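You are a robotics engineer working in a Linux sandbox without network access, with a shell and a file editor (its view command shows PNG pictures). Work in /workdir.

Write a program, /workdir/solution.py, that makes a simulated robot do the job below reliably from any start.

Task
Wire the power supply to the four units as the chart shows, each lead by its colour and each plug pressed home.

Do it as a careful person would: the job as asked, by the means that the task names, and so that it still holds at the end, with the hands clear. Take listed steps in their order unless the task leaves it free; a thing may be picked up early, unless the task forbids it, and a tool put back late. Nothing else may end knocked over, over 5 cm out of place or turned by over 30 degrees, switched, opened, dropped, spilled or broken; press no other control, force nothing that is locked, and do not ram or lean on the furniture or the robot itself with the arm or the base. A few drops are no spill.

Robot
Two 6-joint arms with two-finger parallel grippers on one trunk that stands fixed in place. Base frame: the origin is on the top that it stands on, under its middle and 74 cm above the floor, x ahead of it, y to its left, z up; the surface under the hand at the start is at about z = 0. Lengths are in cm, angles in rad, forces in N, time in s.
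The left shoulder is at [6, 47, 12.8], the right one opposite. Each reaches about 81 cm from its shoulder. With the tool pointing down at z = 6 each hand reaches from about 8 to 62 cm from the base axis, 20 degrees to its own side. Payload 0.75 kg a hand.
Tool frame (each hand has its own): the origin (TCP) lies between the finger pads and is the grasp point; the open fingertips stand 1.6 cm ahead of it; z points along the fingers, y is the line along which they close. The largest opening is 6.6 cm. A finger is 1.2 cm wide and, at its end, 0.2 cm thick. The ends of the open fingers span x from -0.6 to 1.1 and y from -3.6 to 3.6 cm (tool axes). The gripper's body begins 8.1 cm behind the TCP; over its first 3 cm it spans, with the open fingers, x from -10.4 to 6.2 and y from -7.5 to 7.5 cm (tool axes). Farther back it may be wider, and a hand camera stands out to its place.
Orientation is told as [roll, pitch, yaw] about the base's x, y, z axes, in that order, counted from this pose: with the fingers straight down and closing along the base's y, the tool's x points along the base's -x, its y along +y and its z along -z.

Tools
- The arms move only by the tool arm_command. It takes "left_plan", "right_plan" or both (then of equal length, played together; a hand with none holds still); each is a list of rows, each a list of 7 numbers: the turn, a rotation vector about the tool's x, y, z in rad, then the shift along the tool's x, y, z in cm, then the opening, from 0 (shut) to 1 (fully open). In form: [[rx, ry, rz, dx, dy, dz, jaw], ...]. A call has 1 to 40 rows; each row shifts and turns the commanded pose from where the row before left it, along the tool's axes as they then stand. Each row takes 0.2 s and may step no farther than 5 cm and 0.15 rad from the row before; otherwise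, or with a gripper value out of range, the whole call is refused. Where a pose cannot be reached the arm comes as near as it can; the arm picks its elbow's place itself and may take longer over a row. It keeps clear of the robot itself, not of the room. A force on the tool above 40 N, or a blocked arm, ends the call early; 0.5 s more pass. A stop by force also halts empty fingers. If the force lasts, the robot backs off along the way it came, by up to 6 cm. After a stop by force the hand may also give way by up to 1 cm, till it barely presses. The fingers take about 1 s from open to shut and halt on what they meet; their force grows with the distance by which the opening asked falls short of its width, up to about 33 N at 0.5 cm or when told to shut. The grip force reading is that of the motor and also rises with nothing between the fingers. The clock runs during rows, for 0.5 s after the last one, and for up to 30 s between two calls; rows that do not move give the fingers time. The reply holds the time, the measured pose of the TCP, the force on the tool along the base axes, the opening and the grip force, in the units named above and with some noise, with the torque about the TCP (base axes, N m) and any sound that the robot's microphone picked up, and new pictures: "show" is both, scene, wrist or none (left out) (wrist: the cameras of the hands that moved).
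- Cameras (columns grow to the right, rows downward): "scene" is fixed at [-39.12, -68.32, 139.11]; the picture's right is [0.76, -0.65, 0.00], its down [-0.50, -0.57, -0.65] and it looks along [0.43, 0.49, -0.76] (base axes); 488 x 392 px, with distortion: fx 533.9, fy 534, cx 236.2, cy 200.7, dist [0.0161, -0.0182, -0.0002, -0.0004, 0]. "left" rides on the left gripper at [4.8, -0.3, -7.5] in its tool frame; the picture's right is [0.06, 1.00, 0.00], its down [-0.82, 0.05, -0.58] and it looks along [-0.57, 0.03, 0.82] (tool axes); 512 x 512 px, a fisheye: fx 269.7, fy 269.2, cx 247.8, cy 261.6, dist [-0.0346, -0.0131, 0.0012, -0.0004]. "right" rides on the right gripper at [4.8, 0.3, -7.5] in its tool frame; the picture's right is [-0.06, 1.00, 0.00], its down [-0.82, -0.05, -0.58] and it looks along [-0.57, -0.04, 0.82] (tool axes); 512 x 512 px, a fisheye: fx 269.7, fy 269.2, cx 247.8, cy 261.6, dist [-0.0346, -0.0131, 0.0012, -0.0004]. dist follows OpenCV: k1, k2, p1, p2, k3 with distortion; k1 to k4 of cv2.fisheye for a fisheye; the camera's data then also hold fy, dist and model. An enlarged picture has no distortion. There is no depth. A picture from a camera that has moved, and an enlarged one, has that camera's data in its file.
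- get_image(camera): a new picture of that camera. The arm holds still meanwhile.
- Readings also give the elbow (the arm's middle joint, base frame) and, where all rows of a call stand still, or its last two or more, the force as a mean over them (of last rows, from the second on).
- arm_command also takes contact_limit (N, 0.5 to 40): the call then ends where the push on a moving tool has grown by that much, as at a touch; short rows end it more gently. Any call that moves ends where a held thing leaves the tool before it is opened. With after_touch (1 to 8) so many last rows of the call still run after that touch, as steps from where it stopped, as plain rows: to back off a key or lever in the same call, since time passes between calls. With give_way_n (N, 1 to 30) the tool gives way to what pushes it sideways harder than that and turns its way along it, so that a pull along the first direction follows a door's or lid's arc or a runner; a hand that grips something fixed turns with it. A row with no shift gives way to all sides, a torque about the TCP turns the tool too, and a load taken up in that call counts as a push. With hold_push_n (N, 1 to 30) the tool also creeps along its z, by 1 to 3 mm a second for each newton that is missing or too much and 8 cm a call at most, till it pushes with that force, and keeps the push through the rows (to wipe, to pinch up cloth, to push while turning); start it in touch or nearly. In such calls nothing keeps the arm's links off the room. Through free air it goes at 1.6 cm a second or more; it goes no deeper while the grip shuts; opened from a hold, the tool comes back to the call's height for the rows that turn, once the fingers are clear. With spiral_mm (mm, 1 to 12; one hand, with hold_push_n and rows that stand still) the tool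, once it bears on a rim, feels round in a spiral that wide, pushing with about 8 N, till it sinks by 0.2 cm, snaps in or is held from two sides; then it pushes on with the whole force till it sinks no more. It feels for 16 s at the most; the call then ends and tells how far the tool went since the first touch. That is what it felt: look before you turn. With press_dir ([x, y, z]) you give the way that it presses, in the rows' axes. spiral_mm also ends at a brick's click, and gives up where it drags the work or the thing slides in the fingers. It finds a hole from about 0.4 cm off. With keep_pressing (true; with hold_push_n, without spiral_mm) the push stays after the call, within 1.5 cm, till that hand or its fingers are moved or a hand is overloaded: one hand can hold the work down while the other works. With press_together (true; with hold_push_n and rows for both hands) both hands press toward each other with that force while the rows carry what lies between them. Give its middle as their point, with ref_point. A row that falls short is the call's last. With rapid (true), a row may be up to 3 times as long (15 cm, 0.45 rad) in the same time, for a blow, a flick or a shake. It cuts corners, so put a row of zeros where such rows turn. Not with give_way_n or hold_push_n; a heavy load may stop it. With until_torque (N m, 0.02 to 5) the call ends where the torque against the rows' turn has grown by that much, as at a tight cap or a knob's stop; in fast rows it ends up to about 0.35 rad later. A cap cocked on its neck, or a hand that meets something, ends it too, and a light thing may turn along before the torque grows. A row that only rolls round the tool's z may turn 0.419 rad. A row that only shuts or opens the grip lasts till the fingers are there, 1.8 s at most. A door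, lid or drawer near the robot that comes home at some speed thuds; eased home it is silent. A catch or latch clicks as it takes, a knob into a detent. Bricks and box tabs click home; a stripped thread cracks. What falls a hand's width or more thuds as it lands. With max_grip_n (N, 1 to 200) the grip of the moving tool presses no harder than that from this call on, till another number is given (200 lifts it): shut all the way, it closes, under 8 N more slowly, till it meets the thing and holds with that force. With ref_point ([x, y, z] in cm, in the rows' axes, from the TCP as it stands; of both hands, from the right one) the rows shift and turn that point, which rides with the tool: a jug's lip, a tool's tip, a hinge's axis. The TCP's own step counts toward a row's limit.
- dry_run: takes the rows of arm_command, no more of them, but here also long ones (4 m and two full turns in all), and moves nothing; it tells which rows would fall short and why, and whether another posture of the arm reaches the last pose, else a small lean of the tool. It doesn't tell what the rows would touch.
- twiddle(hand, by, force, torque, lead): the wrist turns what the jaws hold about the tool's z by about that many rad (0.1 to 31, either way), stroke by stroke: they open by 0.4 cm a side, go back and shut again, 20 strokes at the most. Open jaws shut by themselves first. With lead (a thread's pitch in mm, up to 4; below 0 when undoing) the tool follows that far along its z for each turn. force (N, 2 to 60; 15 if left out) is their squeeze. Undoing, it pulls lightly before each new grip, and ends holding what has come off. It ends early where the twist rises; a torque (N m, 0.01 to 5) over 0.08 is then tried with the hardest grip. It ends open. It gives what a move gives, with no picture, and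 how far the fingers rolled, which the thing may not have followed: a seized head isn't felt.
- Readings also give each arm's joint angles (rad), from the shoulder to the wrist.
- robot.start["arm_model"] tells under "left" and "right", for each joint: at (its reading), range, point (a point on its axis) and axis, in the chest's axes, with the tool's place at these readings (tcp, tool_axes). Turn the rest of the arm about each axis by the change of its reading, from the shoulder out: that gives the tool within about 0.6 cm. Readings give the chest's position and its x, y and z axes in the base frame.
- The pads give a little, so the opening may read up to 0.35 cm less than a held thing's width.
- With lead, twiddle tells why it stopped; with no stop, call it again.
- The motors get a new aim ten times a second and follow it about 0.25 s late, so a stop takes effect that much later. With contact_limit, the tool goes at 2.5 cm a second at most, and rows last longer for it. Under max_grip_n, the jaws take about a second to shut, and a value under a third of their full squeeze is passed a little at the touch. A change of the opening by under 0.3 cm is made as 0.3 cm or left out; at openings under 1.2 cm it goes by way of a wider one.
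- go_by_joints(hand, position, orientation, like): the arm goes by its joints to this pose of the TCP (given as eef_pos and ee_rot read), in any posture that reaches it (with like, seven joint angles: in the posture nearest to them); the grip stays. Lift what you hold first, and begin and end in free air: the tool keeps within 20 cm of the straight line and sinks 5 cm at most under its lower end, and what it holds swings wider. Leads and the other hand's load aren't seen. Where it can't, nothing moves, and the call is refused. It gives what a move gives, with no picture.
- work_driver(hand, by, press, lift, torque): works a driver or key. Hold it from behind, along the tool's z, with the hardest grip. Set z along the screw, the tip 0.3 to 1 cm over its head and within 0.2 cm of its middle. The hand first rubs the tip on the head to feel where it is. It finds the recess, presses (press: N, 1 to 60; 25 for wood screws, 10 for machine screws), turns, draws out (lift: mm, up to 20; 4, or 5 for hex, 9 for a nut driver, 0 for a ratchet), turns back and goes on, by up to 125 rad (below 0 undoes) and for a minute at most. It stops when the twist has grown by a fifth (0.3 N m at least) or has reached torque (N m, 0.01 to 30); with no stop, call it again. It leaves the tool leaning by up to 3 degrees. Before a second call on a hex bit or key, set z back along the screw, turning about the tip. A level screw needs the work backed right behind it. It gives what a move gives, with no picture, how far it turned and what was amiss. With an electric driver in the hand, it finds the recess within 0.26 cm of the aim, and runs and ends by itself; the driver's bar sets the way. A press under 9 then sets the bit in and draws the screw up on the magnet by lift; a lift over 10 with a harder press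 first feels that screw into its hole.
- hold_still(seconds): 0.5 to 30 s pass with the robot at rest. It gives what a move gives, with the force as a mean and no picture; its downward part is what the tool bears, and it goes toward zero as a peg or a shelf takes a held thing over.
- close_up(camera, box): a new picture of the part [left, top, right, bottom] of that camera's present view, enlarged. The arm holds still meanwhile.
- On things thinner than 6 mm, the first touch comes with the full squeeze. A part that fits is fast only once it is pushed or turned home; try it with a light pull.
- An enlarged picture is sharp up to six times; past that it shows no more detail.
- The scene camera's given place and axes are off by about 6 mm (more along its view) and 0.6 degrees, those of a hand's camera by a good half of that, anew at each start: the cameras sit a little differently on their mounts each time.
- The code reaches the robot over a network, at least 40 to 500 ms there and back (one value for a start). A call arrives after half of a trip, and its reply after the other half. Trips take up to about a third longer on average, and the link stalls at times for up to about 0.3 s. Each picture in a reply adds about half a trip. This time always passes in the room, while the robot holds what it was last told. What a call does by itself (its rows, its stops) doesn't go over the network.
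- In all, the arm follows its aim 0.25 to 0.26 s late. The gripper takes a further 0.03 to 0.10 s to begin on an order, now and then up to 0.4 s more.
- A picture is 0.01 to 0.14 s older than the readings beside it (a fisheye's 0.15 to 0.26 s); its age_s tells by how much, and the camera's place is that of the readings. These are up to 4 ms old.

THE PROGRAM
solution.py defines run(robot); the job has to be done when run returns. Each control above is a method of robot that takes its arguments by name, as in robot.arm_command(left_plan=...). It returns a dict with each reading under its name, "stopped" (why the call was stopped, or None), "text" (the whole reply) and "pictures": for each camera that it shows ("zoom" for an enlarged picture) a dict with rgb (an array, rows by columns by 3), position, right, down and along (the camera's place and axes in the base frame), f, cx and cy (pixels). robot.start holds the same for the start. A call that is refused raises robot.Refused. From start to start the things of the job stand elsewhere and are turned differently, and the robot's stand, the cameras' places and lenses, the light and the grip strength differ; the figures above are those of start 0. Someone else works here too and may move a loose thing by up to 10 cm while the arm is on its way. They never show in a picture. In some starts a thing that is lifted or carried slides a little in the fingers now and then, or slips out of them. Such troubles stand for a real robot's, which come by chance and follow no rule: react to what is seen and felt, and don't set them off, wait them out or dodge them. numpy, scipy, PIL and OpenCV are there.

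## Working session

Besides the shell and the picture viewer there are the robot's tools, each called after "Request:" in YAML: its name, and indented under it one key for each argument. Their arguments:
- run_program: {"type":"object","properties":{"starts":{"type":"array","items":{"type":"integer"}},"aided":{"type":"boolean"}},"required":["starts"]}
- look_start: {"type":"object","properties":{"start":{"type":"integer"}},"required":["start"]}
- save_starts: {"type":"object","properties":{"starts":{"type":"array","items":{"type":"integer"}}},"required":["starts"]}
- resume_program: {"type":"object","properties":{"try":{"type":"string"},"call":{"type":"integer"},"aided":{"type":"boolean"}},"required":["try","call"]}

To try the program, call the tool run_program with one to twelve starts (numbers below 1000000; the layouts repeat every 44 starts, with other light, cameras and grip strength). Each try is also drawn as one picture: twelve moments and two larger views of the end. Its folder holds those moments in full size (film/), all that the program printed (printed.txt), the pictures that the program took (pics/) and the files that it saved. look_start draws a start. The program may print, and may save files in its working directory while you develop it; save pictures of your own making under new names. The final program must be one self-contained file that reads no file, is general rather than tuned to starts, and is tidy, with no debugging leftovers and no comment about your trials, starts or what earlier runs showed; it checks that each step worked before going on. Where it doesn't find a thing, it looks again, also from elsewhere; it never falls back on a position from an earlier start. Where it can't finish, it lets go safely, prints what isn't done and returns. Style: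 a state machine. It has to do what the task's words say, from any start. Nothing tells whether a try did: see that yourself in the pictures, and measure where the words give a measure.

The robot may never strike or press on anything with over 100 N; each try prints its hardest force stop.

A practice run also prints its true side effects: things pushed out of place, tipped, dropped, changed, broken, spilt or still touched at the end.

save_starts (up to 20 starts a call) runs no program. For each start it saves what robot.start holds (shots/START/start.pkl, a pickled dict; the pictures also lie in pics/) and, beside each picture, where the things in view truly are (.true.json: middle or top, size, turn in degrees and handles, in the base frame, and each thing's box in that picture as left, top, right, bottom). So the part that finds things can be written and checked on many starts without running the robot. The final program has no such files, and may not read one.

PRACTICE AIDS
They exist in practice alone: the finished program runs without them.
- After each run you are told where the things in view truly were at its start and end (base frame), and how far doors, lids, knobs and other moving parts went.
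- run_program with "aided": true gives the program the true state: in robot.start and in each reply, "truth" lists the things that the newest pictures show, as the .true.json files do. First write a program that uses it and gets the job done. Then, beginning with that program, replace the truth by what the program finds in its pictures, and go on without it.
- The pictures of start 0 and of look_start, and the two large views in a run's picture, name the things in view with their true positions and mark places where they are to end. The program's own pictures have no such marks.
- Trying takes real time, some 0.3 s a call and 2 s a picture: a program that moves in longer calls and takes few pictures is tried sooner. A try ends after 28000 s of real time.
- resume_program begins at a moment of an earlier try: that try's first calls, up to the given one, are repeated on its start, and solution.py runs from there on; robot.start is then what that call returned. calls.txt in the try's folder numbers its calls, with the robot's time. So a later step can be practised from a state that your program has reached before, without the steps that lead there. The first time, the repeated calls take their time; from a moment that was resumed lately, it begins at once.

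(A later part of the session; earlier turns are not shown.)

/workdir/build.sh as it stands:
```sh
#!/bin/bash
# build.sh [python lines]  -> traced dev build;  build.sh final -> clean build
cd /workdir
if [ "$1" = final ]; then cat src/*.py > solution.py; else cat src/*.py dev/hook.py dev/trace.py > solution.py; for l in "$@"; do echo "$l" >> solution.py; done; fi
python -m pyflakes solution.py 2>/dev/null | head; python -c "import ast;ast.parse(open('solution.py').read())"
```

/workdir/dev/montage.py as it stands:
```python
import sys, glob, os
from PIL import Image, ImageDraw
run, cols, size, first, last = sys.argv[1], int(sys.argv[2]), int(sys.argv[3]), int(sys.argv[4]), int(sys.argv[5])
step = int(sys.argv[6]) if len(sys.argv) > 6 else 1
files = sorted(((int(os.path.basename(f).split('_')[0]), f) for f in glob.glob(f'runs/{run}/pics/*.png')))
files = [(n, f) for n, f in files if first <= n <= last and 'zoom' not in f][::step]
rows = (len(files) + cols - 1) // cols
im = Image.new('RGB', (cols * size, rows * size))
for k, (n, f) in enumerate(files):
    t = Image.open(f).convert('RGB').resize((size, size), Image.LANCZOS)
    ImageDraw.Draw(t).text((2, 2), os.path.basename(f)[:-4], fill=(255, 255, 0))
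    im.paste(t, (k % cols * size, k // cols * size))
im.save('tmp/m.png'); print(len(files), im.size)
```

View /workdir/tmp/m.png

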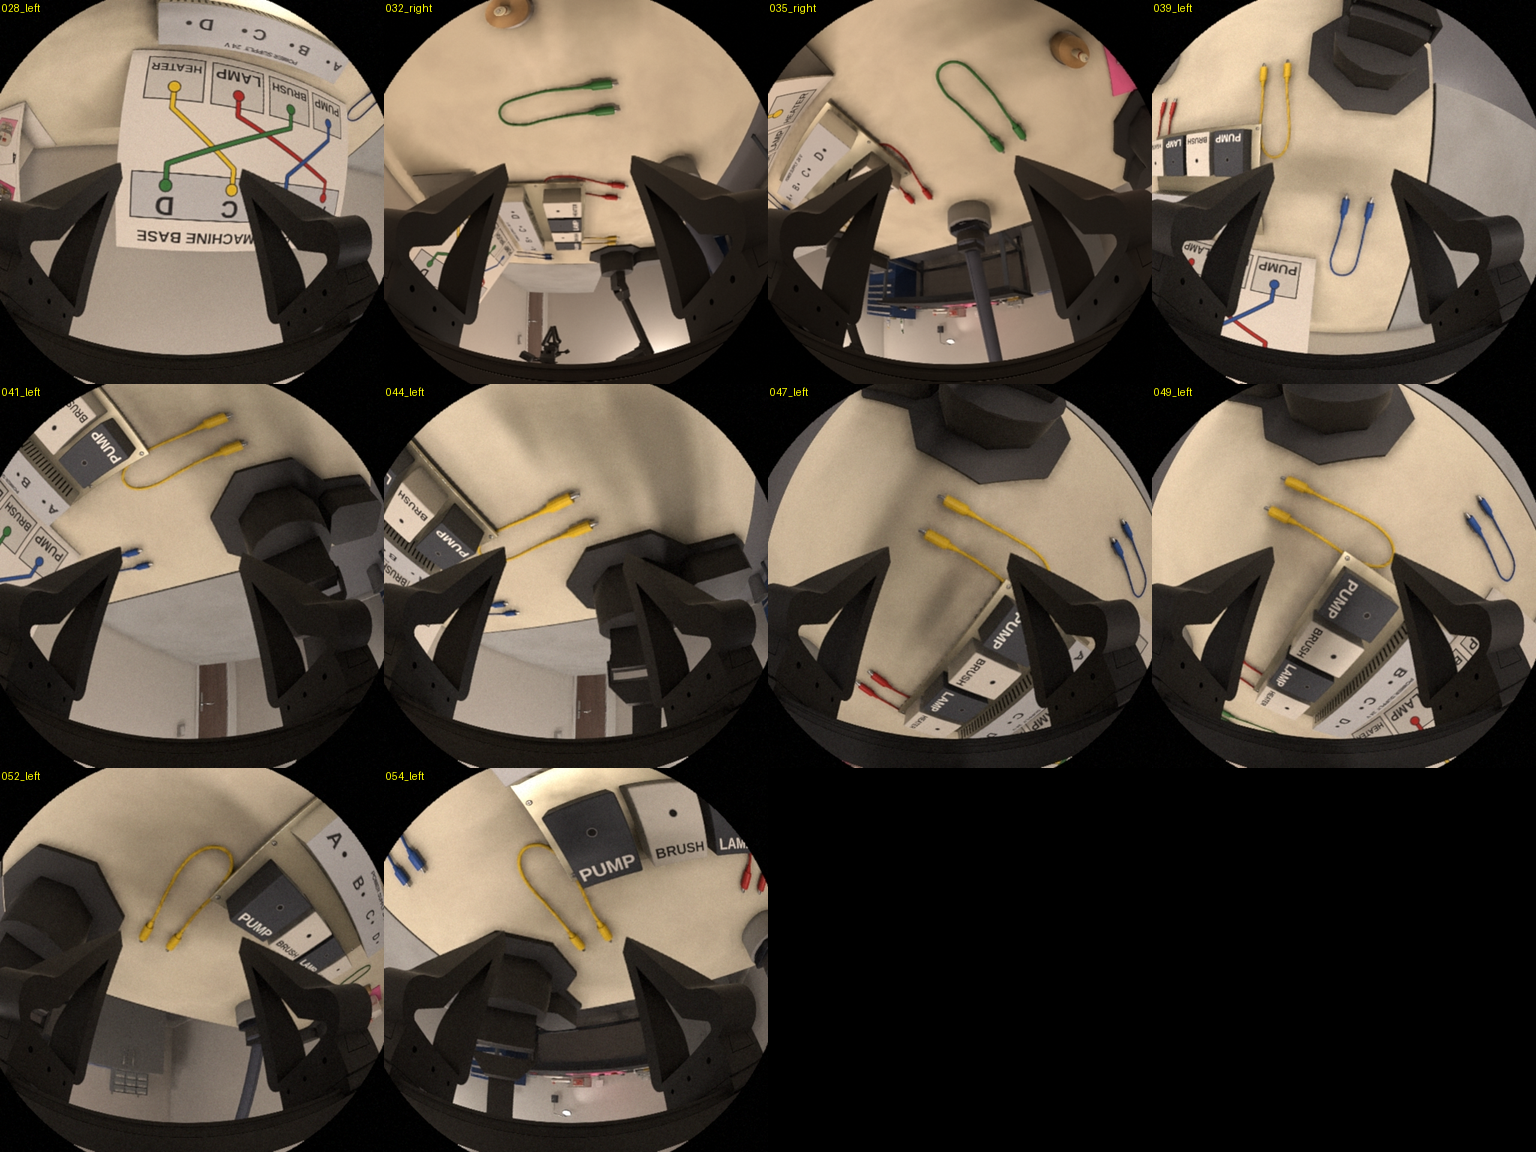

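```bash
cd /workdir && python3 dev/montage.py 057_start31 3 512 55 70; sed -n 1,40p src/30_base.py; cat src/67_tactics.py
```

```text
5 (1536, 1024)


# ---------------------------------------------------------------- the machine base

# Its own frame: x runs from socket A to socket D, y from the units to the supply, z up from the table.
TOP = 4.6
COLUMNS = np.array([-9.9, -3.3, 3.3, 9.9])
SUPPLY_ROW, UNIT_ROW = 5.5, -3.9
SOCKETS = np.array([(x, y, TOP) for y in (SUPPLY_ROW, UNIT_ROW) for x in COLUMNS])
SOCKET_NAMES = ["A", "B", "C", "D", "PUMP", "BRUSH", "LAMP", "HEATER"]
UNIT_LABEL_HEIGHTS = [1.16, 0.96, 1.18, 0.82]
BLOCKS = np.array([[(-13.5, 2.5, 0.7), (13.5, 9.0, TOP)], [(-14.2, -9.8, 0.7), (14.2, 9.8, 1.1)]]
                  + [[(x - 2.7, -8.7, 0.7), (x + 2.7, -1.3, TOP)] for x in COLUMNS])
FEET, FOOT_RADIUS = np.array([(x, y, 0.0) for x in (-12.5, 12.5) for y in (-8.1, 8.1)]), 0.9
FACE_LOW, FACE_HIGH = np.array([-15.0, -10.5]), np.array([15.0, 10.5])
FINE, COARSE = 20, 6
LETTER_WIDTHS = dict(zip("ABCDEHLMOPRSTUVWY24 ", (72, 72, 72, 72, 67, 72, 61, 83, 78, 67, 72, 67, 61, 72, 67, 94,
                                                  67, 56, 56, 28)))


def lettering(text, size):
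    """Ink cover of text in bold capitals, stretched to fill size = (columns, rows)."""
    font, letters = ImageFont.load_default(100), []
    for letter in text:
        cell = np.zeros((72, LETTER_WIDTHS[letter]), np.uint8)
        if letter != " ":
            sheet = Image.new("L", (160, 160))
            ImageDraw.Draw(sheet).text((20, 10), letter, fill=255, font=font, stroke_width=3)
            left, right = (2, 2) if letter in "ATVWY" else (4, 4) if letter in "COS24" else (7, 4)
            cell[:, left:-right] = sheet.crop(sheet.getbbox()).resize((cell.shape[1] - left - right, 72))
        letters.append(cell)
    strip = Image.fromarray(np.hstack(letters))
    return np.asarray(strip.crop(strip.getbbox()).resize(size, Image.BOX), np.float32) / 255


def draw_top_face():
    """The brightness of the base's top plane as printed, and the marks on it (middle, half size)."""
    scale = 5 * FINE
    face = np.full(((FACE_HIGH - FACE_LOW) * scale).astype(int)[::-1], 0.8, np.float32)
    marks = []


# ---------------------------------------------------------------- planning for a lead

# A plug that is held this high and leans bends its cord to the lower side; the twin hangs free, this far aside.
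HANG_HEIGHT, HANG_ASIDE = 31.0, 6.5
# The cord keeps that bend, so the plug comes down to its socket in the plane of its lean. The ways of doing so: the
# lean, how far from the socket the twin meets the table, and the cost.
DESCENTS = np.array([(rad(50), 24.0, 0.0), (rad(30), 24.0, 0.6), (rad(50), 20.5, 1.2)])
# The cord then draws the twin in to this distance, and swings it by this share toward the hand's cord side.
LANDING_REACH, LANDING_SWING = 17.0, 0.12
# How low the hand can lean over the table, and the grasp's angle that this leaves a plug with.
LOWEST_ANGLE, PIVOT_ANGLE = rad(44), rad(62)
RELAY_COST, UNIT_OPENING, UNIT_GRIP_DEPTH = 3.0, 6.2, 1.2
Plan = namedtuple("Plan", "cost side plug grasp socket spot lift overhang", defaults=(None, None, None, 0.0))
Delivery = namedtuple("Delivery", "cost seat descent twin", defaults=(None, None))
Lift = namedtuple("Lift", "cost side grip tilt")


def awkwardness(angle):
    """Grasps near this angle keep the hand off the cord and give its camera a good view of pin and socket."""
    return ((angle - rad(52)) / rad(14 if angle < rad(52) else 9)) ** 2


def hanging_length(lean):
    """From the middle of a plug that leans so far from upright down to the tip of its hanging twin."""
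    return CORD_LENGTH + 2 * PIN_TIP + RELIEF_END * np.cos(lean) - 6 * (1 - np.sin(lean / 2))


def descending(held, home, R, bearings, ways, share):
    """The tool's axes and places with that share of each descent still to go; R are its axes with the plug at home."""
    leans, reaches = ways[:, :1], ways[:, 1:2]
    R = Rotation.from_rotvec(share * leans * np.cross(UP, level(bearings))).as_matrix() @ R
    end = home.centre + (HOVER + 2.5) * UP
    start = end * [1, 1, 0] + (reaches - HANG_ASIDE) * level(bearings) + hanging_length(leans) * UP
    return R, end + share * (start - end) - R @ held.centre


class Tactics:
    """Decides which arm takes which plug of a lead, and whether to a socket or first to a handier spot."""

    def __init__(self, room, colour, sockets, foot=None):
        self.room, self.colour, self.sockets, self.foot = room, colour, sockets, foot
        self.open = [number for number in sockets if number not in room.seated]
        self.kinematics = room.calibration.kinematics
        self.cleared = room.supposing(colour, [])
        self.spots, self.landings, self.delivery_costs = {}, {}, {}

    def _partner(self, number):
        return sum(self.sockets) - number

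    def _crowding(self, places):
        """The cost of letting a plug lie at each of the places."""
        free = self.cleared.distance(places + BODY_RADIUS * UP)
        cost = 4 * np.clip(1 - (free - 3) / 5, 0, 1) ** 2 + 3 * np.clip(1 - self.cleared.to_cords(places) / 5, 0, 1)
        return np.where((free > 3) & self.room.on_bench(places), cost, np.inf)

    def _seatings(self, planner, number, held):
        partner = self._partner(number)
        return planner.seatings(number, held, partner if partner in planner.room.seated else None)

    def _onward_costs(self, room, side, places, headings, angle):
        """The cost of seating a plug that lies at each of the places, once it is grasped at that angle."""
        grasp, held = lying_grasp(angle)
        numbers = [number for number in self.sockets if number not in room.seated]
        if len(numbers) == 2:
            if (side, angle) not in self.delivery_costs:
                costs = [delivery.cost for number in numbers for delivery in self.deliveries(side, grasp, held, number)]
                self.delivery_costs[side, angle] = min(costs, default=np.inf)
            return np.full(len(places), self.delivery_costs[side, angle] + awkwardness(angle))
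        costs, R, p = self._seatings(Planner(room, self.kinematics[side]), numbers[0], held)
        winding = carrying_cost(room.socket(self._partner(numbers[0])), places[:, None], -level(headings)[:, None],
                                p, cord_side(R))
        return (costs + winding).min(axis=-1) + awkwardness(angle)

    def _readiness(self, room, places, headings):
        """The cost of getting a plug that lies so into a socket, straight away or by way of a relay."""
        direct, carrying, cheapest = np.inf, 13.0, 20.0
        for side in SIDES:
            planner = Planner(room, self.kinematics[side])
            for angle in SEATING_ANGLES[2:]:
                onward = self._onward_costs(room, side, places, headings, angle)
                direct = np.minimum(direct, planner.lying_costs(places, headings, angle) + onward)
                cheapest = onward.min(initial=cheapest)
            for angle in rad([90, -90]):
                carrying = np.minimum(carrying, planner.lying_costs(places, headings, angle))
        return np.minimum(direct, carrying + 2 * RELAY_COST + cheapest)

    # ------------------------------------------------------------ straight to a socket

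    def _landings(self, number):
        """The best places and headings for the twin while the first plug goes into that socket, and their costs.

        They keep the cord stretched, as a slack loop topples and drags the twin along, and allow for its straying."""
        bearings = np.arange(36) * np.pi / 18

        def ring(reach, swing=0.0):
            return self.room.socket(number) * [1, 1, 0] + reach * level(bearings + swing)

        places = ring(LANDING_REACH)
        costs = self._crowding(places) + 0.4 * np.minimum(self._crowding(ring(DESCENTS[0, 1])), 8) \
            + sum(1.5 * np.clip(1 - self.room.to_base(ring(13.0, swing) + UP) / 3, 0, 1) for swing in (-0.4, 0, 0.4))
        free = np.isfinite(costs)
        skews = rad([-40, -20, 0, 20, 40])
        ready = self._readiness(self.room.supposing(self.colour, [], number), np.repeat(places[free], 5, axis=0),
                                (bearings[free, None] + skews).ravel())
        costs[free] += 0.6 * ready.reshape(-1, 5).mean(axis=1)
        best = np.argsort(costs)[:16]
        return places[best], bearings[best], costs[best]

    def deliveries(self, side, tool, held, number):
        """Tool poses for seating the held plug and, if its twin hangs from it, for coming down; the best first.

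        A cord that leaves the supply toward the chart comes to lean on it, and keeps the twin in that corner."""
        planner = Planner(self.cleared, self.kinematics[side])
        costs, R, p = self._seatings(planner, number, held)
        if len(self.open) == 1:
            costs += carrying_cost(self.room.socket(self._partner(number)), tool.p, cord_side(tool.R), p, cord_side(R))
        if len(self.open) == 1 or np.isinf(costs.min()):
            return [Delivery(costs[k], Pose(R[k], p[k])) for k in np.argsort(costs) if np.isfinite(costs[k])]
        if number not in self.landings:
            self.landings[number] = self._landings(number)
        costs += 7 * (number == self.sockets[0]) * (cord_side(R) @ self.room.calibration.base().R[:, 1] > 0)
        k, j, way = np.indices((len(R), len(self.landings[number][0]), len(DESCENTS))).reshape(3, -1)
        places, bearings, landing_costs = (values[j] for values in self.landings[number])
        skews = wrapped(bearings - heading_of(cord_side(R[k])))
        stages = [descending(held, self.room.home(number), R[k], bearings + LANDING_SWING * skews, DESCENTS[way], share)
                  for share in (1.0, 0.75, 0.5, 0.25, 0.0)]
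        skews = (1 + LANDING_SWING) * np.abs(skews)
        stages.insert(0, (stages[0][0], stages[0][1] * [1, 1, 0] + HANG_HEIGHT * UP))
        totals = costs[k] + landing_costs + DESCENTS[way, 2] * (1 + skews) + 0.5 * skews ** 2 + winding_cost(skews)
        likely = np.argsort(totals + 0.15 * sum(planner.strain(*stage) for stage in stages))[:30]
        cords = self.cleared.cords()
        totals = totals[likely] + 0.15 * sum(planner.cost(axes[likely], at[likely], cords=cords, room=1.5)
                                             for axes, at in stages)
        return sorted((Delivery(total, Pose(R[k[n]], p[k[n]]), [Pose(axes[n], at[n]) for axes, at in stages],
                                Plug(places[n] + BODY_RADIUS * UP, level(bearings[n])))
                       for n, total in zip(likely, totals) if np.isfinite(total)), key=by_cost)

    def _grasps(self, plugs, angles):
        for side, plug in itertools.product(SIDES, plugs):
            for grasp in Planner(self.room, self.kinematics[side]).grasps(plug, angles):
                yield side, plug, grasp

    def direct_plans(self):
        """Plans for seating a plug straight away, which takes a deep grasp."""
        plans = []
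        for side, plug, grasp in self._grasps(self.room.loose[self.colour], SEATING_ANGLES):
            held = plug.moved(grasp.pose.inverse())
            for number in self.open if bite(held) > 0.48 else ():
                plans += [Plan(grasp.cost + awkwardness(grasp.angle) + delivery.cost, side, plug, grasp, number)
                          for delivery in self.deliveries(side, grasp.pose, held, number)[:1]]
        return plans

    # ------------------------------------------------------------ to another spot on the table

    def _spots(self, plug):
        """Places and headings within the cord's easy reach, and the costs of laying the plug down so and of going on.

        A cord that runs round a foot is drawn out till it is too short for that. One that arches from a seated twin
        swings the plug into line, however it was laid, and may draw it back from a spot every time."""
        if plug in self.spots:
            return self.spots[plug]
        end = (self.room.twin(self.colour, plug) or plug).at(RELIEF_END)
        reaches = [12.0, 15.0, 18.0, 20.0] if self.foot is None else [18.0, 21.0, 24.0]
        bearings, reach = (values.ravel() for values in np.meshgrid(np.arange(24) * np.pi / 12, reaches))
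        places, skews = end * [1, 1, 0] + reach[:, None] * level(bearings), rad([-75, -50, -25, 0, 25, 50, 75])
        costs = self._crowding(places) + 0.15 * np.abs(reach - 18) \
            + sum(4 * (norm(places - tried, axis=1) < 7) for tried in self.room.tried_spots)
        free = np.isfinite(costs)
        places, headings = np.repeat(places[free], len(skews), axis=0), (bearings[free, None] + skews).ravel()
        moved, turned = norm(places - plug.centre, axis=1), angle_between(level(headings), plug.axis)
        costs = (costs[free, None] + 0.5 * np.abs(skews)).ravel() + 0.04 * moved + 0.3 * turned
        if self.foot is not None:
            detour = norm(end - self.foot) + norm(places + RELIEF_END * level(headings) - self.foot, axis=1)
            spare = np.clip(CORD_LENGTH + 2 - detour, 0, None)
            sequel = np.where(spare < 4, 1.5 * spare, np.inf)
        else:
            sequel = self._readiness(self.cleared, places, headings)
        if len(self.open) == 1:
            sequel = np.repeat(sequel.reshape(-1, len(skews)) @ [0, 0.12, 0.23, 0.3, 0.23, 0.12, 0], len(skews))
        sequel[moved < 6 if len(self.open) == 1 else (moved < 4) & (turned < 0.7)] = np.inf
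        toll = RELAY_COST * (2 * len(self.room.tried_spots) + (3 if len(self.open) == 1 else 0.3))
        self.spots[plug] = places, headings, costs, sequel + toll
        return self.spots[plug]

    def resting_place(self, side, plug, angle, overhang=0.0, pivoting=False):
        """The cost of the best spot for a plug that is grasped at that angle, so far behind it, and the plug there."""
        places, headings, costs, sequel = self._spots(plug)
        planner = Planner(self.cleared, self.kinematics[side])
        if pivoting:
            sequel = self._onward_costs(self.cleared, side, places, headings, PIVOT_ANGLE) + RELAY_COST \
                + planner.lying_costs(places, headings, LOWEST_ANGLE)
        costs = costs + sequel + planner.lying_costs(places - overhang * level(headings), headings, angle)
        for number in set(self.sockets) - set(self.open):
            costs[norm((places - self.room.socket(number))[:, :2], axis=1) > TETHER + 1.5 - 0.33 * overhang] = np.inf
        if not np.isfinite(costs).any():
            return np.inf, None
        k = np.argmin(costs)
        return costs[k], Plug(places[k] + BODY_RADIUS * UP, level(headings[k]))

    def pivoting_plans(self):
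        """Plans for a second plug that is turned in the fingers, against the table, and then seated."""
        plans, plugs = [], self.room.loose[self.colour] if len(self.open) == 1 else []
        for side, plug, grasp in self._grasps(plugs, CARRYING_ANGLES[CARRYING_ANGLES > SEATING_ANGLES[-1]]):
            cost, spot = self.resting_place(side, plug, grasp.angle, pivoting=True)
            plans += [] if spot is None else [Plan(grasp.cost + cost, side, plug, grasp, self.open[0], spot)]
        return plans

    def relay_plans(self):
        plans = []
        for side, plug, grasp in self._grasps(self.room.loose[self.colour], CARRYING_ANGLES):
            cost, spot = self.resting_place(side, plug, grasp.angle)
            plans += [] if spot is None else [Plan(grasp.cost + cost, side, plug, grasp, spot=spot)]
        return plans

    def tugging_plans(self, plug, run, usable):
        """Plans for moving the plug by its cord, which runs so from it and may be taken at the usable points."""
        plans = []
        for k in np.flatnonzero(usable[1:12]) + 1:
            piece, overhang = Plug(run[k], run[k - 1] - run[k + 1]), k - RELIEF_END
            for side, _, grasp in self._grasps([piece], CARRYING_ANGLES[1:]):
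                cost, spot = self.resting_place(side, plug, grasp.angle, overhang)
                if spot is not None:
                    plans.append(Plan(grasp.cost + cost + 0.4 * k, side, plug, grasp, spot=spot, overhang=overhang))
        return plans

    # ------------------------------------------------------------ out from behind a foot

    def _lifts(self):
        """Holds on a unit that tilt the foot off the table: a front foot about the rear ones, a rear foot sideways."""
        base = self.room.calibration.base()
        x, y, _ = base.local(self.foot)
        column = np.sign(x) * COLUMNS[-1]
        place, hinge, height = ([-column, -7.9], [x, -y, 0], 1.8) if y < 0 else ([column, -2.1], [-x, y, 0], 1.2)
        lever = np.array([x, y, 0]) - hinge
        R = turn(np.cross(lever, UP) * height / (lever @ lever))
        tilt = Pose(R, hinge - R @ hinge)
        for side, yaw, pitch in itertools.product(SIDES, rad([90, -90]), rad([-40, -20, 0, 20, 40])):
            R = tool_axes(yaw, pitch)
            grip = Pose(R, np.r_[place, TOP - UNIT_GRIP_DEPTH / 2] - (FINGERTIP - UNIT_GRIP_DEPTH / 2) * R[:, 2])
            poses = stacked([(base @ grip).shifted(height * UP) for height in (2.5, APPROACH)])
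            cost = Planner(self.room, self.kinematics[side]).cost(*poses, UNIT_OPENING, self.room.cords()).sum()
            if np.isfinite(cost):
                yield Lift(cost + 2 * pitch ** 2, side, grip, tilt)

    def freeing_plans(self):
        """Plans in which one hand tilts the base while the other draws the lead out."""
        plans, lifts = [], sorted(self._lifts(), key=by_cost)
        for lift in itertools.chain(*([lift for lift in lifts if lift.side == side][:2] for side in SIDES)):
            room = self.room.beside(self.kinematics[lift.side], self.room.calibration.base() @ lift.grip)
            plans += [plan._replace(cost=plan.cost + lift.cost, lift=lift)
                      for plan in Tactics(room, self.colour, self.sockets, self.foot).relay_plans()
                      if plan.side != lift.side]
        return plans
```

View /workdir/tmp/m.png

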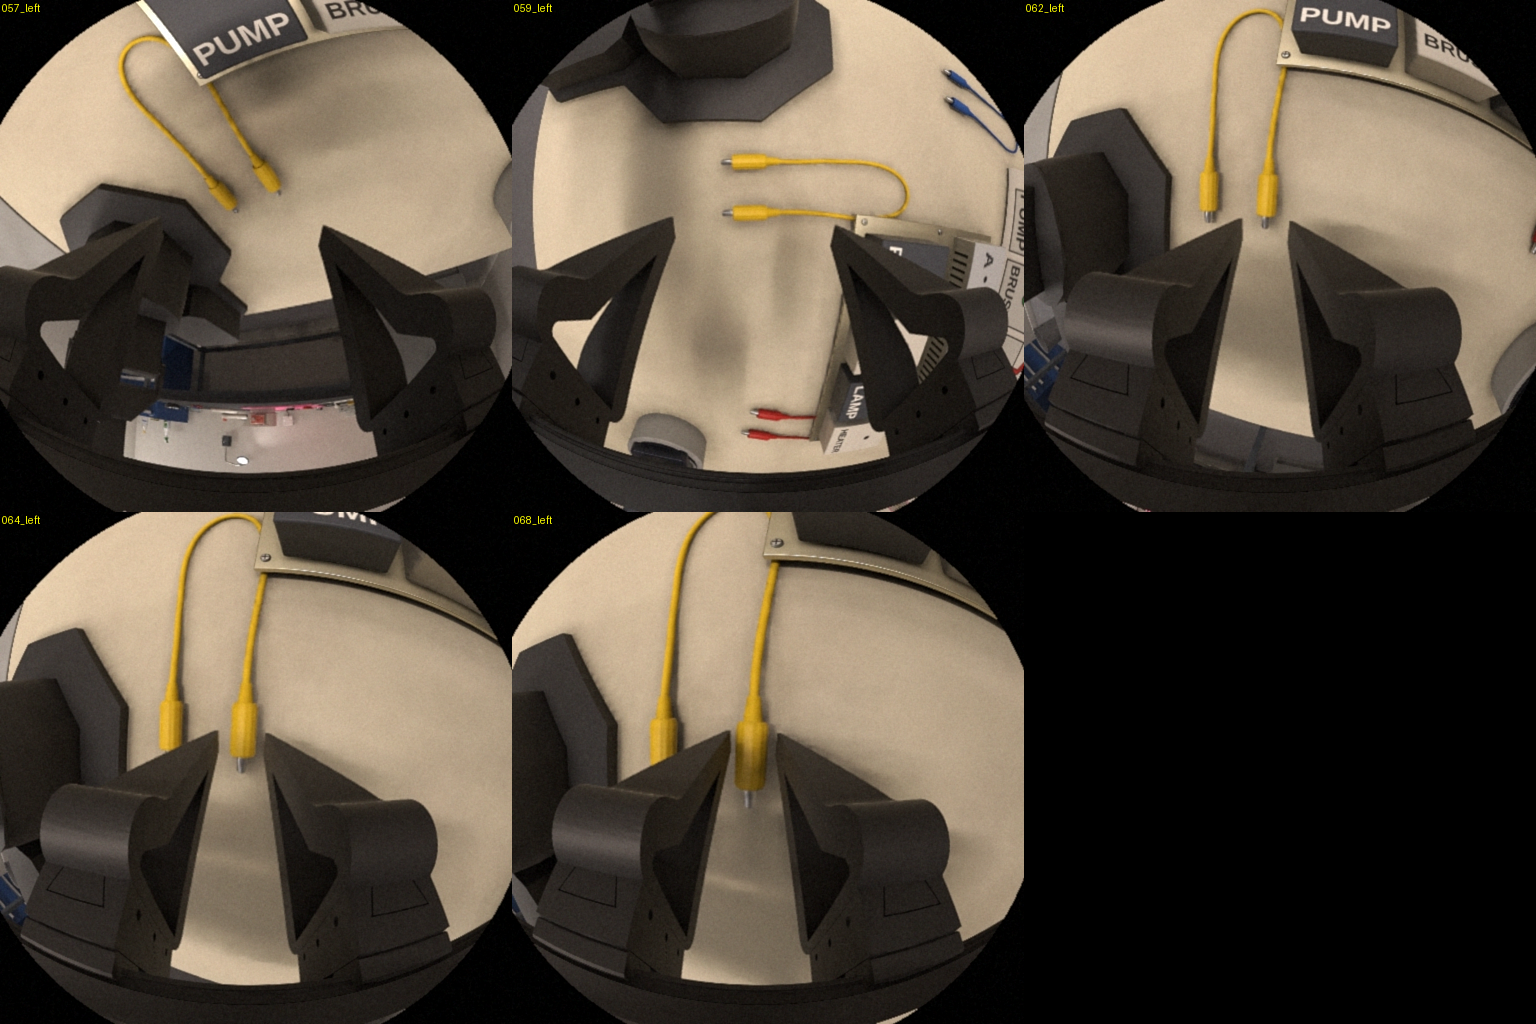

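```bash
cd /workdir && cat dev/trace.py dev/hook.py; cat dev/brief.sh dev/span.sh; cat dev/edit.py; ./build.sh "STOP['calls']=50"
```

```text
# dev tracing
STOP = dict(seated=99, state=None, calls=10**9)
class Halt(BaseException): pass
def _wrap(cls, name, after=None, before=None):
    f = getattr(cls, name)
    def g(self, *a, **k):
        if before: before(self, *a, **k)
        r = f(self, *a, **k)
        if after: after(self, r, *a, **k)
        return r
    setattr(cls, name, g)
def P(pl): return f'{pl.centre} ax{pl.axis} s{pl.score:.2f}'
def tr(job, colour=None):
    c = colour or job.colour
    return 'TRUE ' + ' '.join(f"{t['centre']} y{t['yaw']:.0f} t{t['tilt']}" for t in job.cell.robot.things(f'{c} plug')) if job.cell.robot.truth else ''
def snapshot(job, name):
    robot = job.cell.robot; reply = job.cell.reply
    job.cell.robot = None; job.cell.reply = {k: v for k, v in reply.items() if k != 'pictures'}
    keep = dict(calls=len(LOG) + OFFSET[0], state=name, x=job.calibration.x.copy(), cov=job.calibration.cov.copy(), wiring=job.wiring, colour=job.colour,
                chart=None if job.room.chart is None else (job.room.chart.R, job.room.chart.p), seated=dict(job.room.seated),
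                loose={c: [(p.centre, p.axis, p.score) for p in v] for c, v in job.room.loose.items()}, hints=copy.deepcopy(job.hints), unchecked=list(job.unchecked), unhooked=set(job.unhooked), confirmed=set(job.confirmed), side=job.arm and job.arm.side,
                aims={s: (a.aim.R, a.aim.p, a.aim_is_sure, a.jaw) for s, a in job.cell.arms.items()})
    job.cell.robot, job.cell.reply = robot, reply
    SNAPS.append(keep)
SNAPS = []; OFFSET = [0]; T0 = _time.time()
def _state(name):
    def before(job):
        say(f"== {name} {job.colour} t={job.cell.reply['t']:.0f} wall={_time.time()-T0:.0f}")
        if name == 'choose_lead': snapshot(job, name)
        if name == STOP['state'] or name == 'choose_lead' and len(job.confirmed) >= STOP['seated'] or len(LOG) > STOP['calls']: raise Halt
    f = getattr(Job, name)
    def g(job):
        before(job)
        try: return f(job)
        except Exception as e:
            say('!! SETBACK', name, e, extra(job.cell.reply)); raise
    setattr(Job, name, g)
for _s in State: _state(_s.name.lower())
_wrap(Job, 'calibrate', lambda j, r: say('cal', np.degrees(j.calibration.x[:6]), j.calibration.x[6:9], np.degrees(j.calibration.x[12:18]), j.calibration.x[18:21], j.calibration.x[24:], [round(j.calibration.doubt(s), 2) for s in SIDES]))
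_wrap(Job, 'read_chart', lambda j, r: say('chart', j.room.chart.p, j.wiring))
_wrap(Cell, 'look', lambda c, v, arm: say('look', arm.side, 'marks', v.marks, 'tool', arm.tool().p, 'resid', (arm.reckoning(v)(c.room.socket(5)) - c.room.socket(5))))
_wrap(Job, '_note_plugs', lambda j, r, views: [say('  note', c, [P(p) for p in j.room.loose[c]], len(r[c]), tr(j, c)) for c in HUES if j.room.loose[c] or c == j.colour])
def show_plan(j, r):
    p = j.plan
    if r in (State.PICK, State.PINCH_CORD): say('plan', p.side, round(np.degrees(p.grasp.angle)), f'cost {p.cost:.1f}', j.colour, p.plug.centre, '' if p.spot is None else (p.spot.centre, round(np.degrees(heading_of(p.spot.axis)))), '' if p.socket is None else SOCKET_NAMES[p.socket], f'overhang {p.overhang:.1f}' if p.overhang else '', f'LIFT {p.lift.side} {p.lift.grip.p}' if p.lift else '')
for _n in ('make_plan', 'plan_tug', 'check_cord'): _wrap(Job, _n, show_plan)
_wrap(CordTracer, 'trace', lambda t, r, *a: say('  traced', ''.join(map(str, r[1])), 'under', np.all(np.abs(t.base.local(r[0])) < BLOCKS[1, 1], axis=-1).sum(), 'foot', max(round(cv2.pointPolygonTest(r[0][:, None, :2].astype(np.float32), f[:2].tolist(), True), 1) for f in t.base(FEET))))
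def peek(j, label):
    if j.cell.robot.truth:
        j.cell.robot.get_image(camera='scene'); say('  ', label, [(t['centre'], t['yaw'], t['tilt']) for t in j.cell.robot.things('machine base')], tr(j))
_wrap(Job, 'raise_base', lambda j, r: (say('  raised', j.arm.other.tool().p - j.hold_on_base.p, j.cell.reply[j.arm.other.side + '_contact_force'], j.arm.other.opening()), peek(j, 'base up')), lambda j: peek(j, 'base before'))
_wrap(Job, 'lower_base', lambda j, r: peek(j, 'base down'))
_wrap(Job, '_sight_loose', lambda j, r, *a, **k: say('  loose', P(r), 'inhand', j.arm.tool().local(r.centre), 'F', j.arm.push(), tr(j)))
_wrap(Job, 'pick', lambda j, r: say('  picked', j.arm.opening(), P(j.arm.held)))
_wrap(Job, '_take_sight', lambda j, r, v: say('  held', P(j.arm.held), f'change {r:.2f}', 'world', P(j.arm.plug()), 'tip', j.arm.plug().tip - j.mouth, tr(j)))
_wrap(Arm, 'swing', lambda a, r, s, p: say('  swung', np.degrees(norm(s)), 'F', a.force(), a.opening(), a.tool().p, 'pitch', np.degrees(angle_between(a.tool().R[:, 2], -cord_side(a.tool().R)))))
_wrap(Job, '_sight_held', lambda j, r, v: j.arm.tool().p[2] < 6.2 and say('  inhand', P(j.arm.held), f'angle {np.degrees(grasp_angle(j.arm.held)):.0f} change {r:.2f}', tr(j)))
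_wrap(Job, '_cord_at_mouth', lambda j, r, v: r is not None and say('  cord at mouth', round(np.degrees(heading_of(r))), len(v)))
_wrap(Job, '_come_near', lambda j, r, a, p, o: say('  near', r.p, p.R[:, 2], p.R[:, 1], a.tool().p, a.force()))
RAKE = []
_wrap(Job, 'free_cord', lambda j, r: RAKE.clear(), lambda j: RAKE.append(1))
_wrap(Arm, 'steer', lambda a, r, p, *x, **k: RAKE and a.tool().p[2] < 7 and say('   steered', p.p, a.tool().p - p.p, a.force()))
_wrap(Job, '_sight_seated', lambda j, r, v: say('  seated', SOCKET_NAMES[j.number], r and f'{P(r)} gap {r.at(BODY_FRONT)[2] - TOP:.2f}', f'dist {norm(v.pose.p - j.room.socket(j.number)):.0f}', tr(j)))
_wrap(Job, 'carry', lambda j, r: j.room.loose[j.colour] and (say('  landing', j.room.loose[j.colour][0].centre, 'cs', round(np.degrees(heading_of(cord_side(j.seat.R)))), 'bearing', round(np.degrees(heading_of(j.room.loose[j.colour][0].axis)))), peek(j, 'landed')))
CUR = {}
_wrap(Job, '_peck', lambda j, r, s: (say(f'  pecked {s[2] - r:.2f}'), CUR.clear()), lambda j, s: CUR.update(socket=s))
_wrap(Job, 'press', lambda j, r: CUR.clear(), lambda j: CUR.update(socket=j.mouth))
_wrap(Job, 'recover', None, lambda j: CUR.clear())
_wrap(Arm, 'bear_down', None, lambda a, o, f, l: say('   bear', f, o.p))
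_wrap(Arm, 'nudge', lambda a, r, sh, *x, **k: CUR and say('    nudge', np.array(sh, float), 'tip', a.plug().tip - CUR['socket'], 'F', np.array(a.cell.reply[a.side + '_contact_force']), a.opening()))
_wrap(Arm, 'relax', lambda a, r: say('    relax', extra(a.cell.reply), a.tool().p, np.array(a.cell.reply[a.side + '_contact_force'])))
_wrap(Arm, 'feel', lambda a, r, sh: say('    feel' if r else '    snag', sh, a.tool().p, np.array(a.cell.reply[a.side + '_contact_force'])))
_wrap(Cell, 'call', lambda c, r, *a, **k: 'heard' in r and say('    HEARD', r['heard']))
_wrap(Arm, 'grip', lambda a, r, o: say('    grip', o, a.opening(), a.tool().p))

def restore(robot, folder, calls):
    first, _ = pickle.load(open(f'/workdir/runs/{folder}/log.pkl', 'rb'))
    snap = [s for s in pickle.load(open(f'/workdir/runs/{folder}/snaps.pkl', 'rb')) if s['calls'] == calls][0]
    first['pictures'] = {c: dict(p, rgb=cv2.imdecode(p['rgb'], 1)) for c, p in first['pictures'].items()}
    robot.first = robot._pack(first); robot.start = first; job = Job(robot); OFFSET[0] = calls
    job.cell.reply = robot.hold_still(seconds=.5)
    job.calibration.x, job.calibration.cov, job.wiring, job.hints = snap['x'], snap['cov'], snap['wiring'], snap['hints']
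    job.room.chart = Pose(*snap['chart']); job.room.seated.update(snap['seated'])
    for c, v in snap['loose'].items(): job.room.loose[c] = [Plug(*p) for p in v]
    for s, (R, p, sure, jaw) in snap['aims'].items():
        a = job.cell.arms[s]; a.aim, a.aim_is_sure, a.jaw = Pose(R, p), sure, jaw
    job.arm = job.cell.arms[snap['side']]; job.base_found = job.surveyed = True; job.calibrated = set(SIDES)
    job.unchecked, job.confirmed = snap.get('unchecked', []), snap.get('confirmed', set())
    job.unhooked = snap.get('unhooked', set())
    job.find_base = lambda: State.CHOOSE_LEAD
    return job
RESUME = None
def run(robot):
    robot = Logged(robot)
    try: (restore(robot, *RESUME) if RESUME else Job(robot)).run()
    except Halt: pass
    except Exception:
        import traceback; say(traceback.format_exc()); raise
    finally:
        robot.save(); pickle.dump(SNAPS, open('snaps.pkl', 'wb')); say('snaps', [(s['calls'], len(s['seated'])) for s in SNAPS], f'wall {_time.time()-T0:.0f}')


import pickle, time as _time
np.set_printoptions(precision=2, suppress=True, linewidth=170)
LOG = []
def say(*a):
    with open('say.txt', 'a') as f: print(f'[{len(LOG)}]', *a, file=f)
class Logged:
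    def __init__(s, robot):
        s._r = robot; s.start = robot.start; s.Refused = robot.Refused; s.truth = robot.start.get('truth', []); s.first = s._pack(robot.start)
    def _pack(s, rep):
        rep = dict(rep)
        rep['pictures'] = {c: dict(p, rgb=cv2.imencode('.png', p['rgb'])[1]) for c, p in rep.get('pictures', {}).items()}
        return rep
    def __getattr__(s, name):
        def call(**kw):
            rep = getattr(s._r, name)(**kw)
            if rep.get('truth'): s.truth = rep['truth']
            LOG.append((name, kw, s._pack(rep)))
            return rep
        return call
    def save(s): pickle.dump((s.first, LOG), open('log.pkl', 'wb'))
    def things(s, name): return [t for t in s.truth if t['name'] == name]
def extra(rep): return [l for l in rep['text'].split('\n') if not l.startswith(('left_', 'right_', 'chest', 't:', 'left joints', 'right joints'))]
#!/bin/bash
# brief trace of a run
grep -E "plan (left|right)|SETBACK|landing|landed|== regrip|== verify|Error|Trace|raised|base (up|down)|snaps|snag|HEARD (pop|thud|rip)|== inspect" /workdir/runs/$1/say.txt | sed -e "s/'stops so far[^']*',\? \?//" -e "s/snaps.*wall/wall/" -e 's/  */ /g' -e 's/hand out of reach, approached as far as the arm can//' -e 's/(the readings are from after the stop); the commanded pose is now the//' -e 's/landed \[([^)]*)\]/landed/' | cut -c1-${2:-150}
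#!/bin/bash
# span.sh RUN first last [width]
awk -v a=$2 -v b=$3 '{n=substr($1,2,length($1)-2)+0; if (n>=a && n<=b) print}' /workdir/runs/$1/say.txt | sed -e "s/'stops so far[^']*',\? \?//" -e 's/  */ /g' | cut -c1-${4:-210}
def sub(path, old, new):
    path='/workdir/'+path; s=open(path).read(); assert s.count(old)==1,(path,old[:60],s.count(old)); open(path,'w').write(s.replace(old,new))
def between(path, start, end, new):
    """replace from start up to (not including) end"""
    path='/workdir/'+path; s=open(path).read(); assert s.count(start)==1,(path,start,s.count(start))
    i=s.index(start); j=len(s) if end is None else s.index(end,i+1); open(path,'w').write(s[:i]+new+s[j:])
```

Request:
run_program:
  starts: [31]
  aided: true

```text
start 31: the program ran to its end; ended at 115 s after 52 calls; force stops 0; side effects: none; picture: runs/058_start31/film.png
truly, at the start (base frame, cm): red lead middle [21.0, 3.0, 0.3]; red plug middle [12.8, 7.0, 0.7], turned 77.0 degrees; red plug middle [11.8, 2.9, 0.7], turned 77.0 degrees; blue lead middle [41.1, 44.9, 0.3]; blue plug middle [32.5, 48.0, 0.7], turned 83.0 degrees; blue plug middle [32.0, 43.9, 0.7], turned 83.0 degrees; yellow lead middle [18.5, 31.7, 0.3]; yellow plug middle [9.5, 33.2, 0.7], turned 94.0 degrees; yellow plug middle [9.8, 29.1, 0.7], turned 94.0 degrees; green lead middle [24.9, -14.9, 0.3]; green plug middle [15.7, -14.1, 0.7], turned 98.0 degrees; green plug middle [16.3, -18.2, 0.7], turned 98.0 degrees; steamer head leaflet middle [56.1, -50.9, 13.3], turned -90.0 degrees; head cover middle [24.3, -50.3, 6.7], turned -90.0 degrees; new temperature probe middle [26.4, -30.1, 2.8], turned -90.0 degrees; probe holder middle [26.4, -30.1, 1.2], turned -90.0 degrees
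truly, at the end (base frame, cm): red lead middle [21.0, 3.0, 0.3]; red plug middle [12.8, 7.0, 0.7], turned 77.0 degrees; red plug middle [11.8, 2.9, 0.7], turned 77.0 degrees; blue lead middle [41.1, 44.9, 0.3]; blue plug middle [32.5, 48.0, 0.7], turned 83.0 degrees; blue plug middle [32.0, 43.9, 0.7], turned 83.0 degrees; yellow lead middle [18.5, 31.7, 0.3]; yellow plug middle [9.5, 33.2, 0.7], turned 94.0 degrees; yellow plug middle [9.8, 29.1, 0.7], turned 94.0 degrees; green lead middle [24.9, -14.9, 0.3]; green plug middle [15.7, -14.1, 0.7], turned 98.0 degrees; green plug middle [16.3, -18.2, 0.7], turned 98.0 degrees; machine base middle [28.3, 15.4, 2.3], turned -90.0 degrees; head cover middle [24.3, -50.3, 6.7], turned -90.0 degrees; wiring chart middle [50.9, 17.7, 13.3], turned -94.0 degrees; new temperature probe middle [26.4, -30.1, 2.8], turned -90.0 degrees
```

```bash
cd /workdir && dev/span.sh 058_start31 25 55 260 | grep -E "==|note red|traced"
```

```text
[27] note red ['[11.85 2.69 0.66] ax[-0.92 0.35 -0.15] s0.92', '[12.8 6.76 0.64] ax[-0.89 0.4 -0.2 ] s0.91'] 2 TRUE [12.8, 7.0, 0.7] y77 t90 [11.8, 2.9, 0.7] y77 t90
[32] note red ['[13.24 8.63 2.29] ax[-0.83 -0.33 -0.46] s0.93', '[11.85 2.69 0.66] ax[-0.92 0.35 -0.15] s0.92'] 2 TRUE [12.8, 7.0, 0.7] y77 t90 [11.8, 2.9, 0.7] y77 t90
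[32] == choose_lead None t=75 wall=93
[32] == find_plugs yellow t=75 wall=93
[36] note red ['[11.91 2.63 0.61] ax[-0.93 0.35 0.12] s0.97', '[12.79 6.64 0.52] ax[-0.98 0.03 -0.18] s0.96'] 2 TRUE [12.8, 7.0, 0.7] y77 t90 [11.8, 2.9, 0.7] y77 t90
[36] == check_cord yellow t=84 wall=107
[42] note red ['[11.91 2.63 0.61] ax[-0.93 0.35 0.12] s0.97', '[13.3 7.46 1.28] ax[-0.99 0.14 -0.08] s0.96'] 1 TRUE [12.8, 7.0, 0.7] y77 t90 [11.8, 2.9, 0.7] y77 t90
[42] traced 3333333333333233321003333333 under 3 foot -1.3
[42] == choose_lead yellow t=94 wall=126
[42] == find_plugs red t=94 wall=126
[46] note red ['[12.77 6.74 0.7 ] ax[-0.97 0.23 0.02] s0.98', '[11.8 2.66 0.67] ax[-0.97 0.23 0.01] s0.98'] 2 TRUE [12.8, 7.0, 0.7] y77 t90 [11.8, 2.9, 0.7] y77 t90
[46] == check_cord red t=104 wall=141
[52] note red ['[12.77 6.75 0.7 ] ax[-0.97 0.24 0.03] s0.98', '[11.8 2.68 0.69] ax[-0.97 0.23 0.01] s0.98'] 2 TRUE [12.8, 7.0, 0.7] y77 t90 [11.8, 2.9, 0.7] y77 t90
[52] traced 3332000000000012222221233333 under 10 foot 2.2
[52] == pick red t=114 wall=163
```

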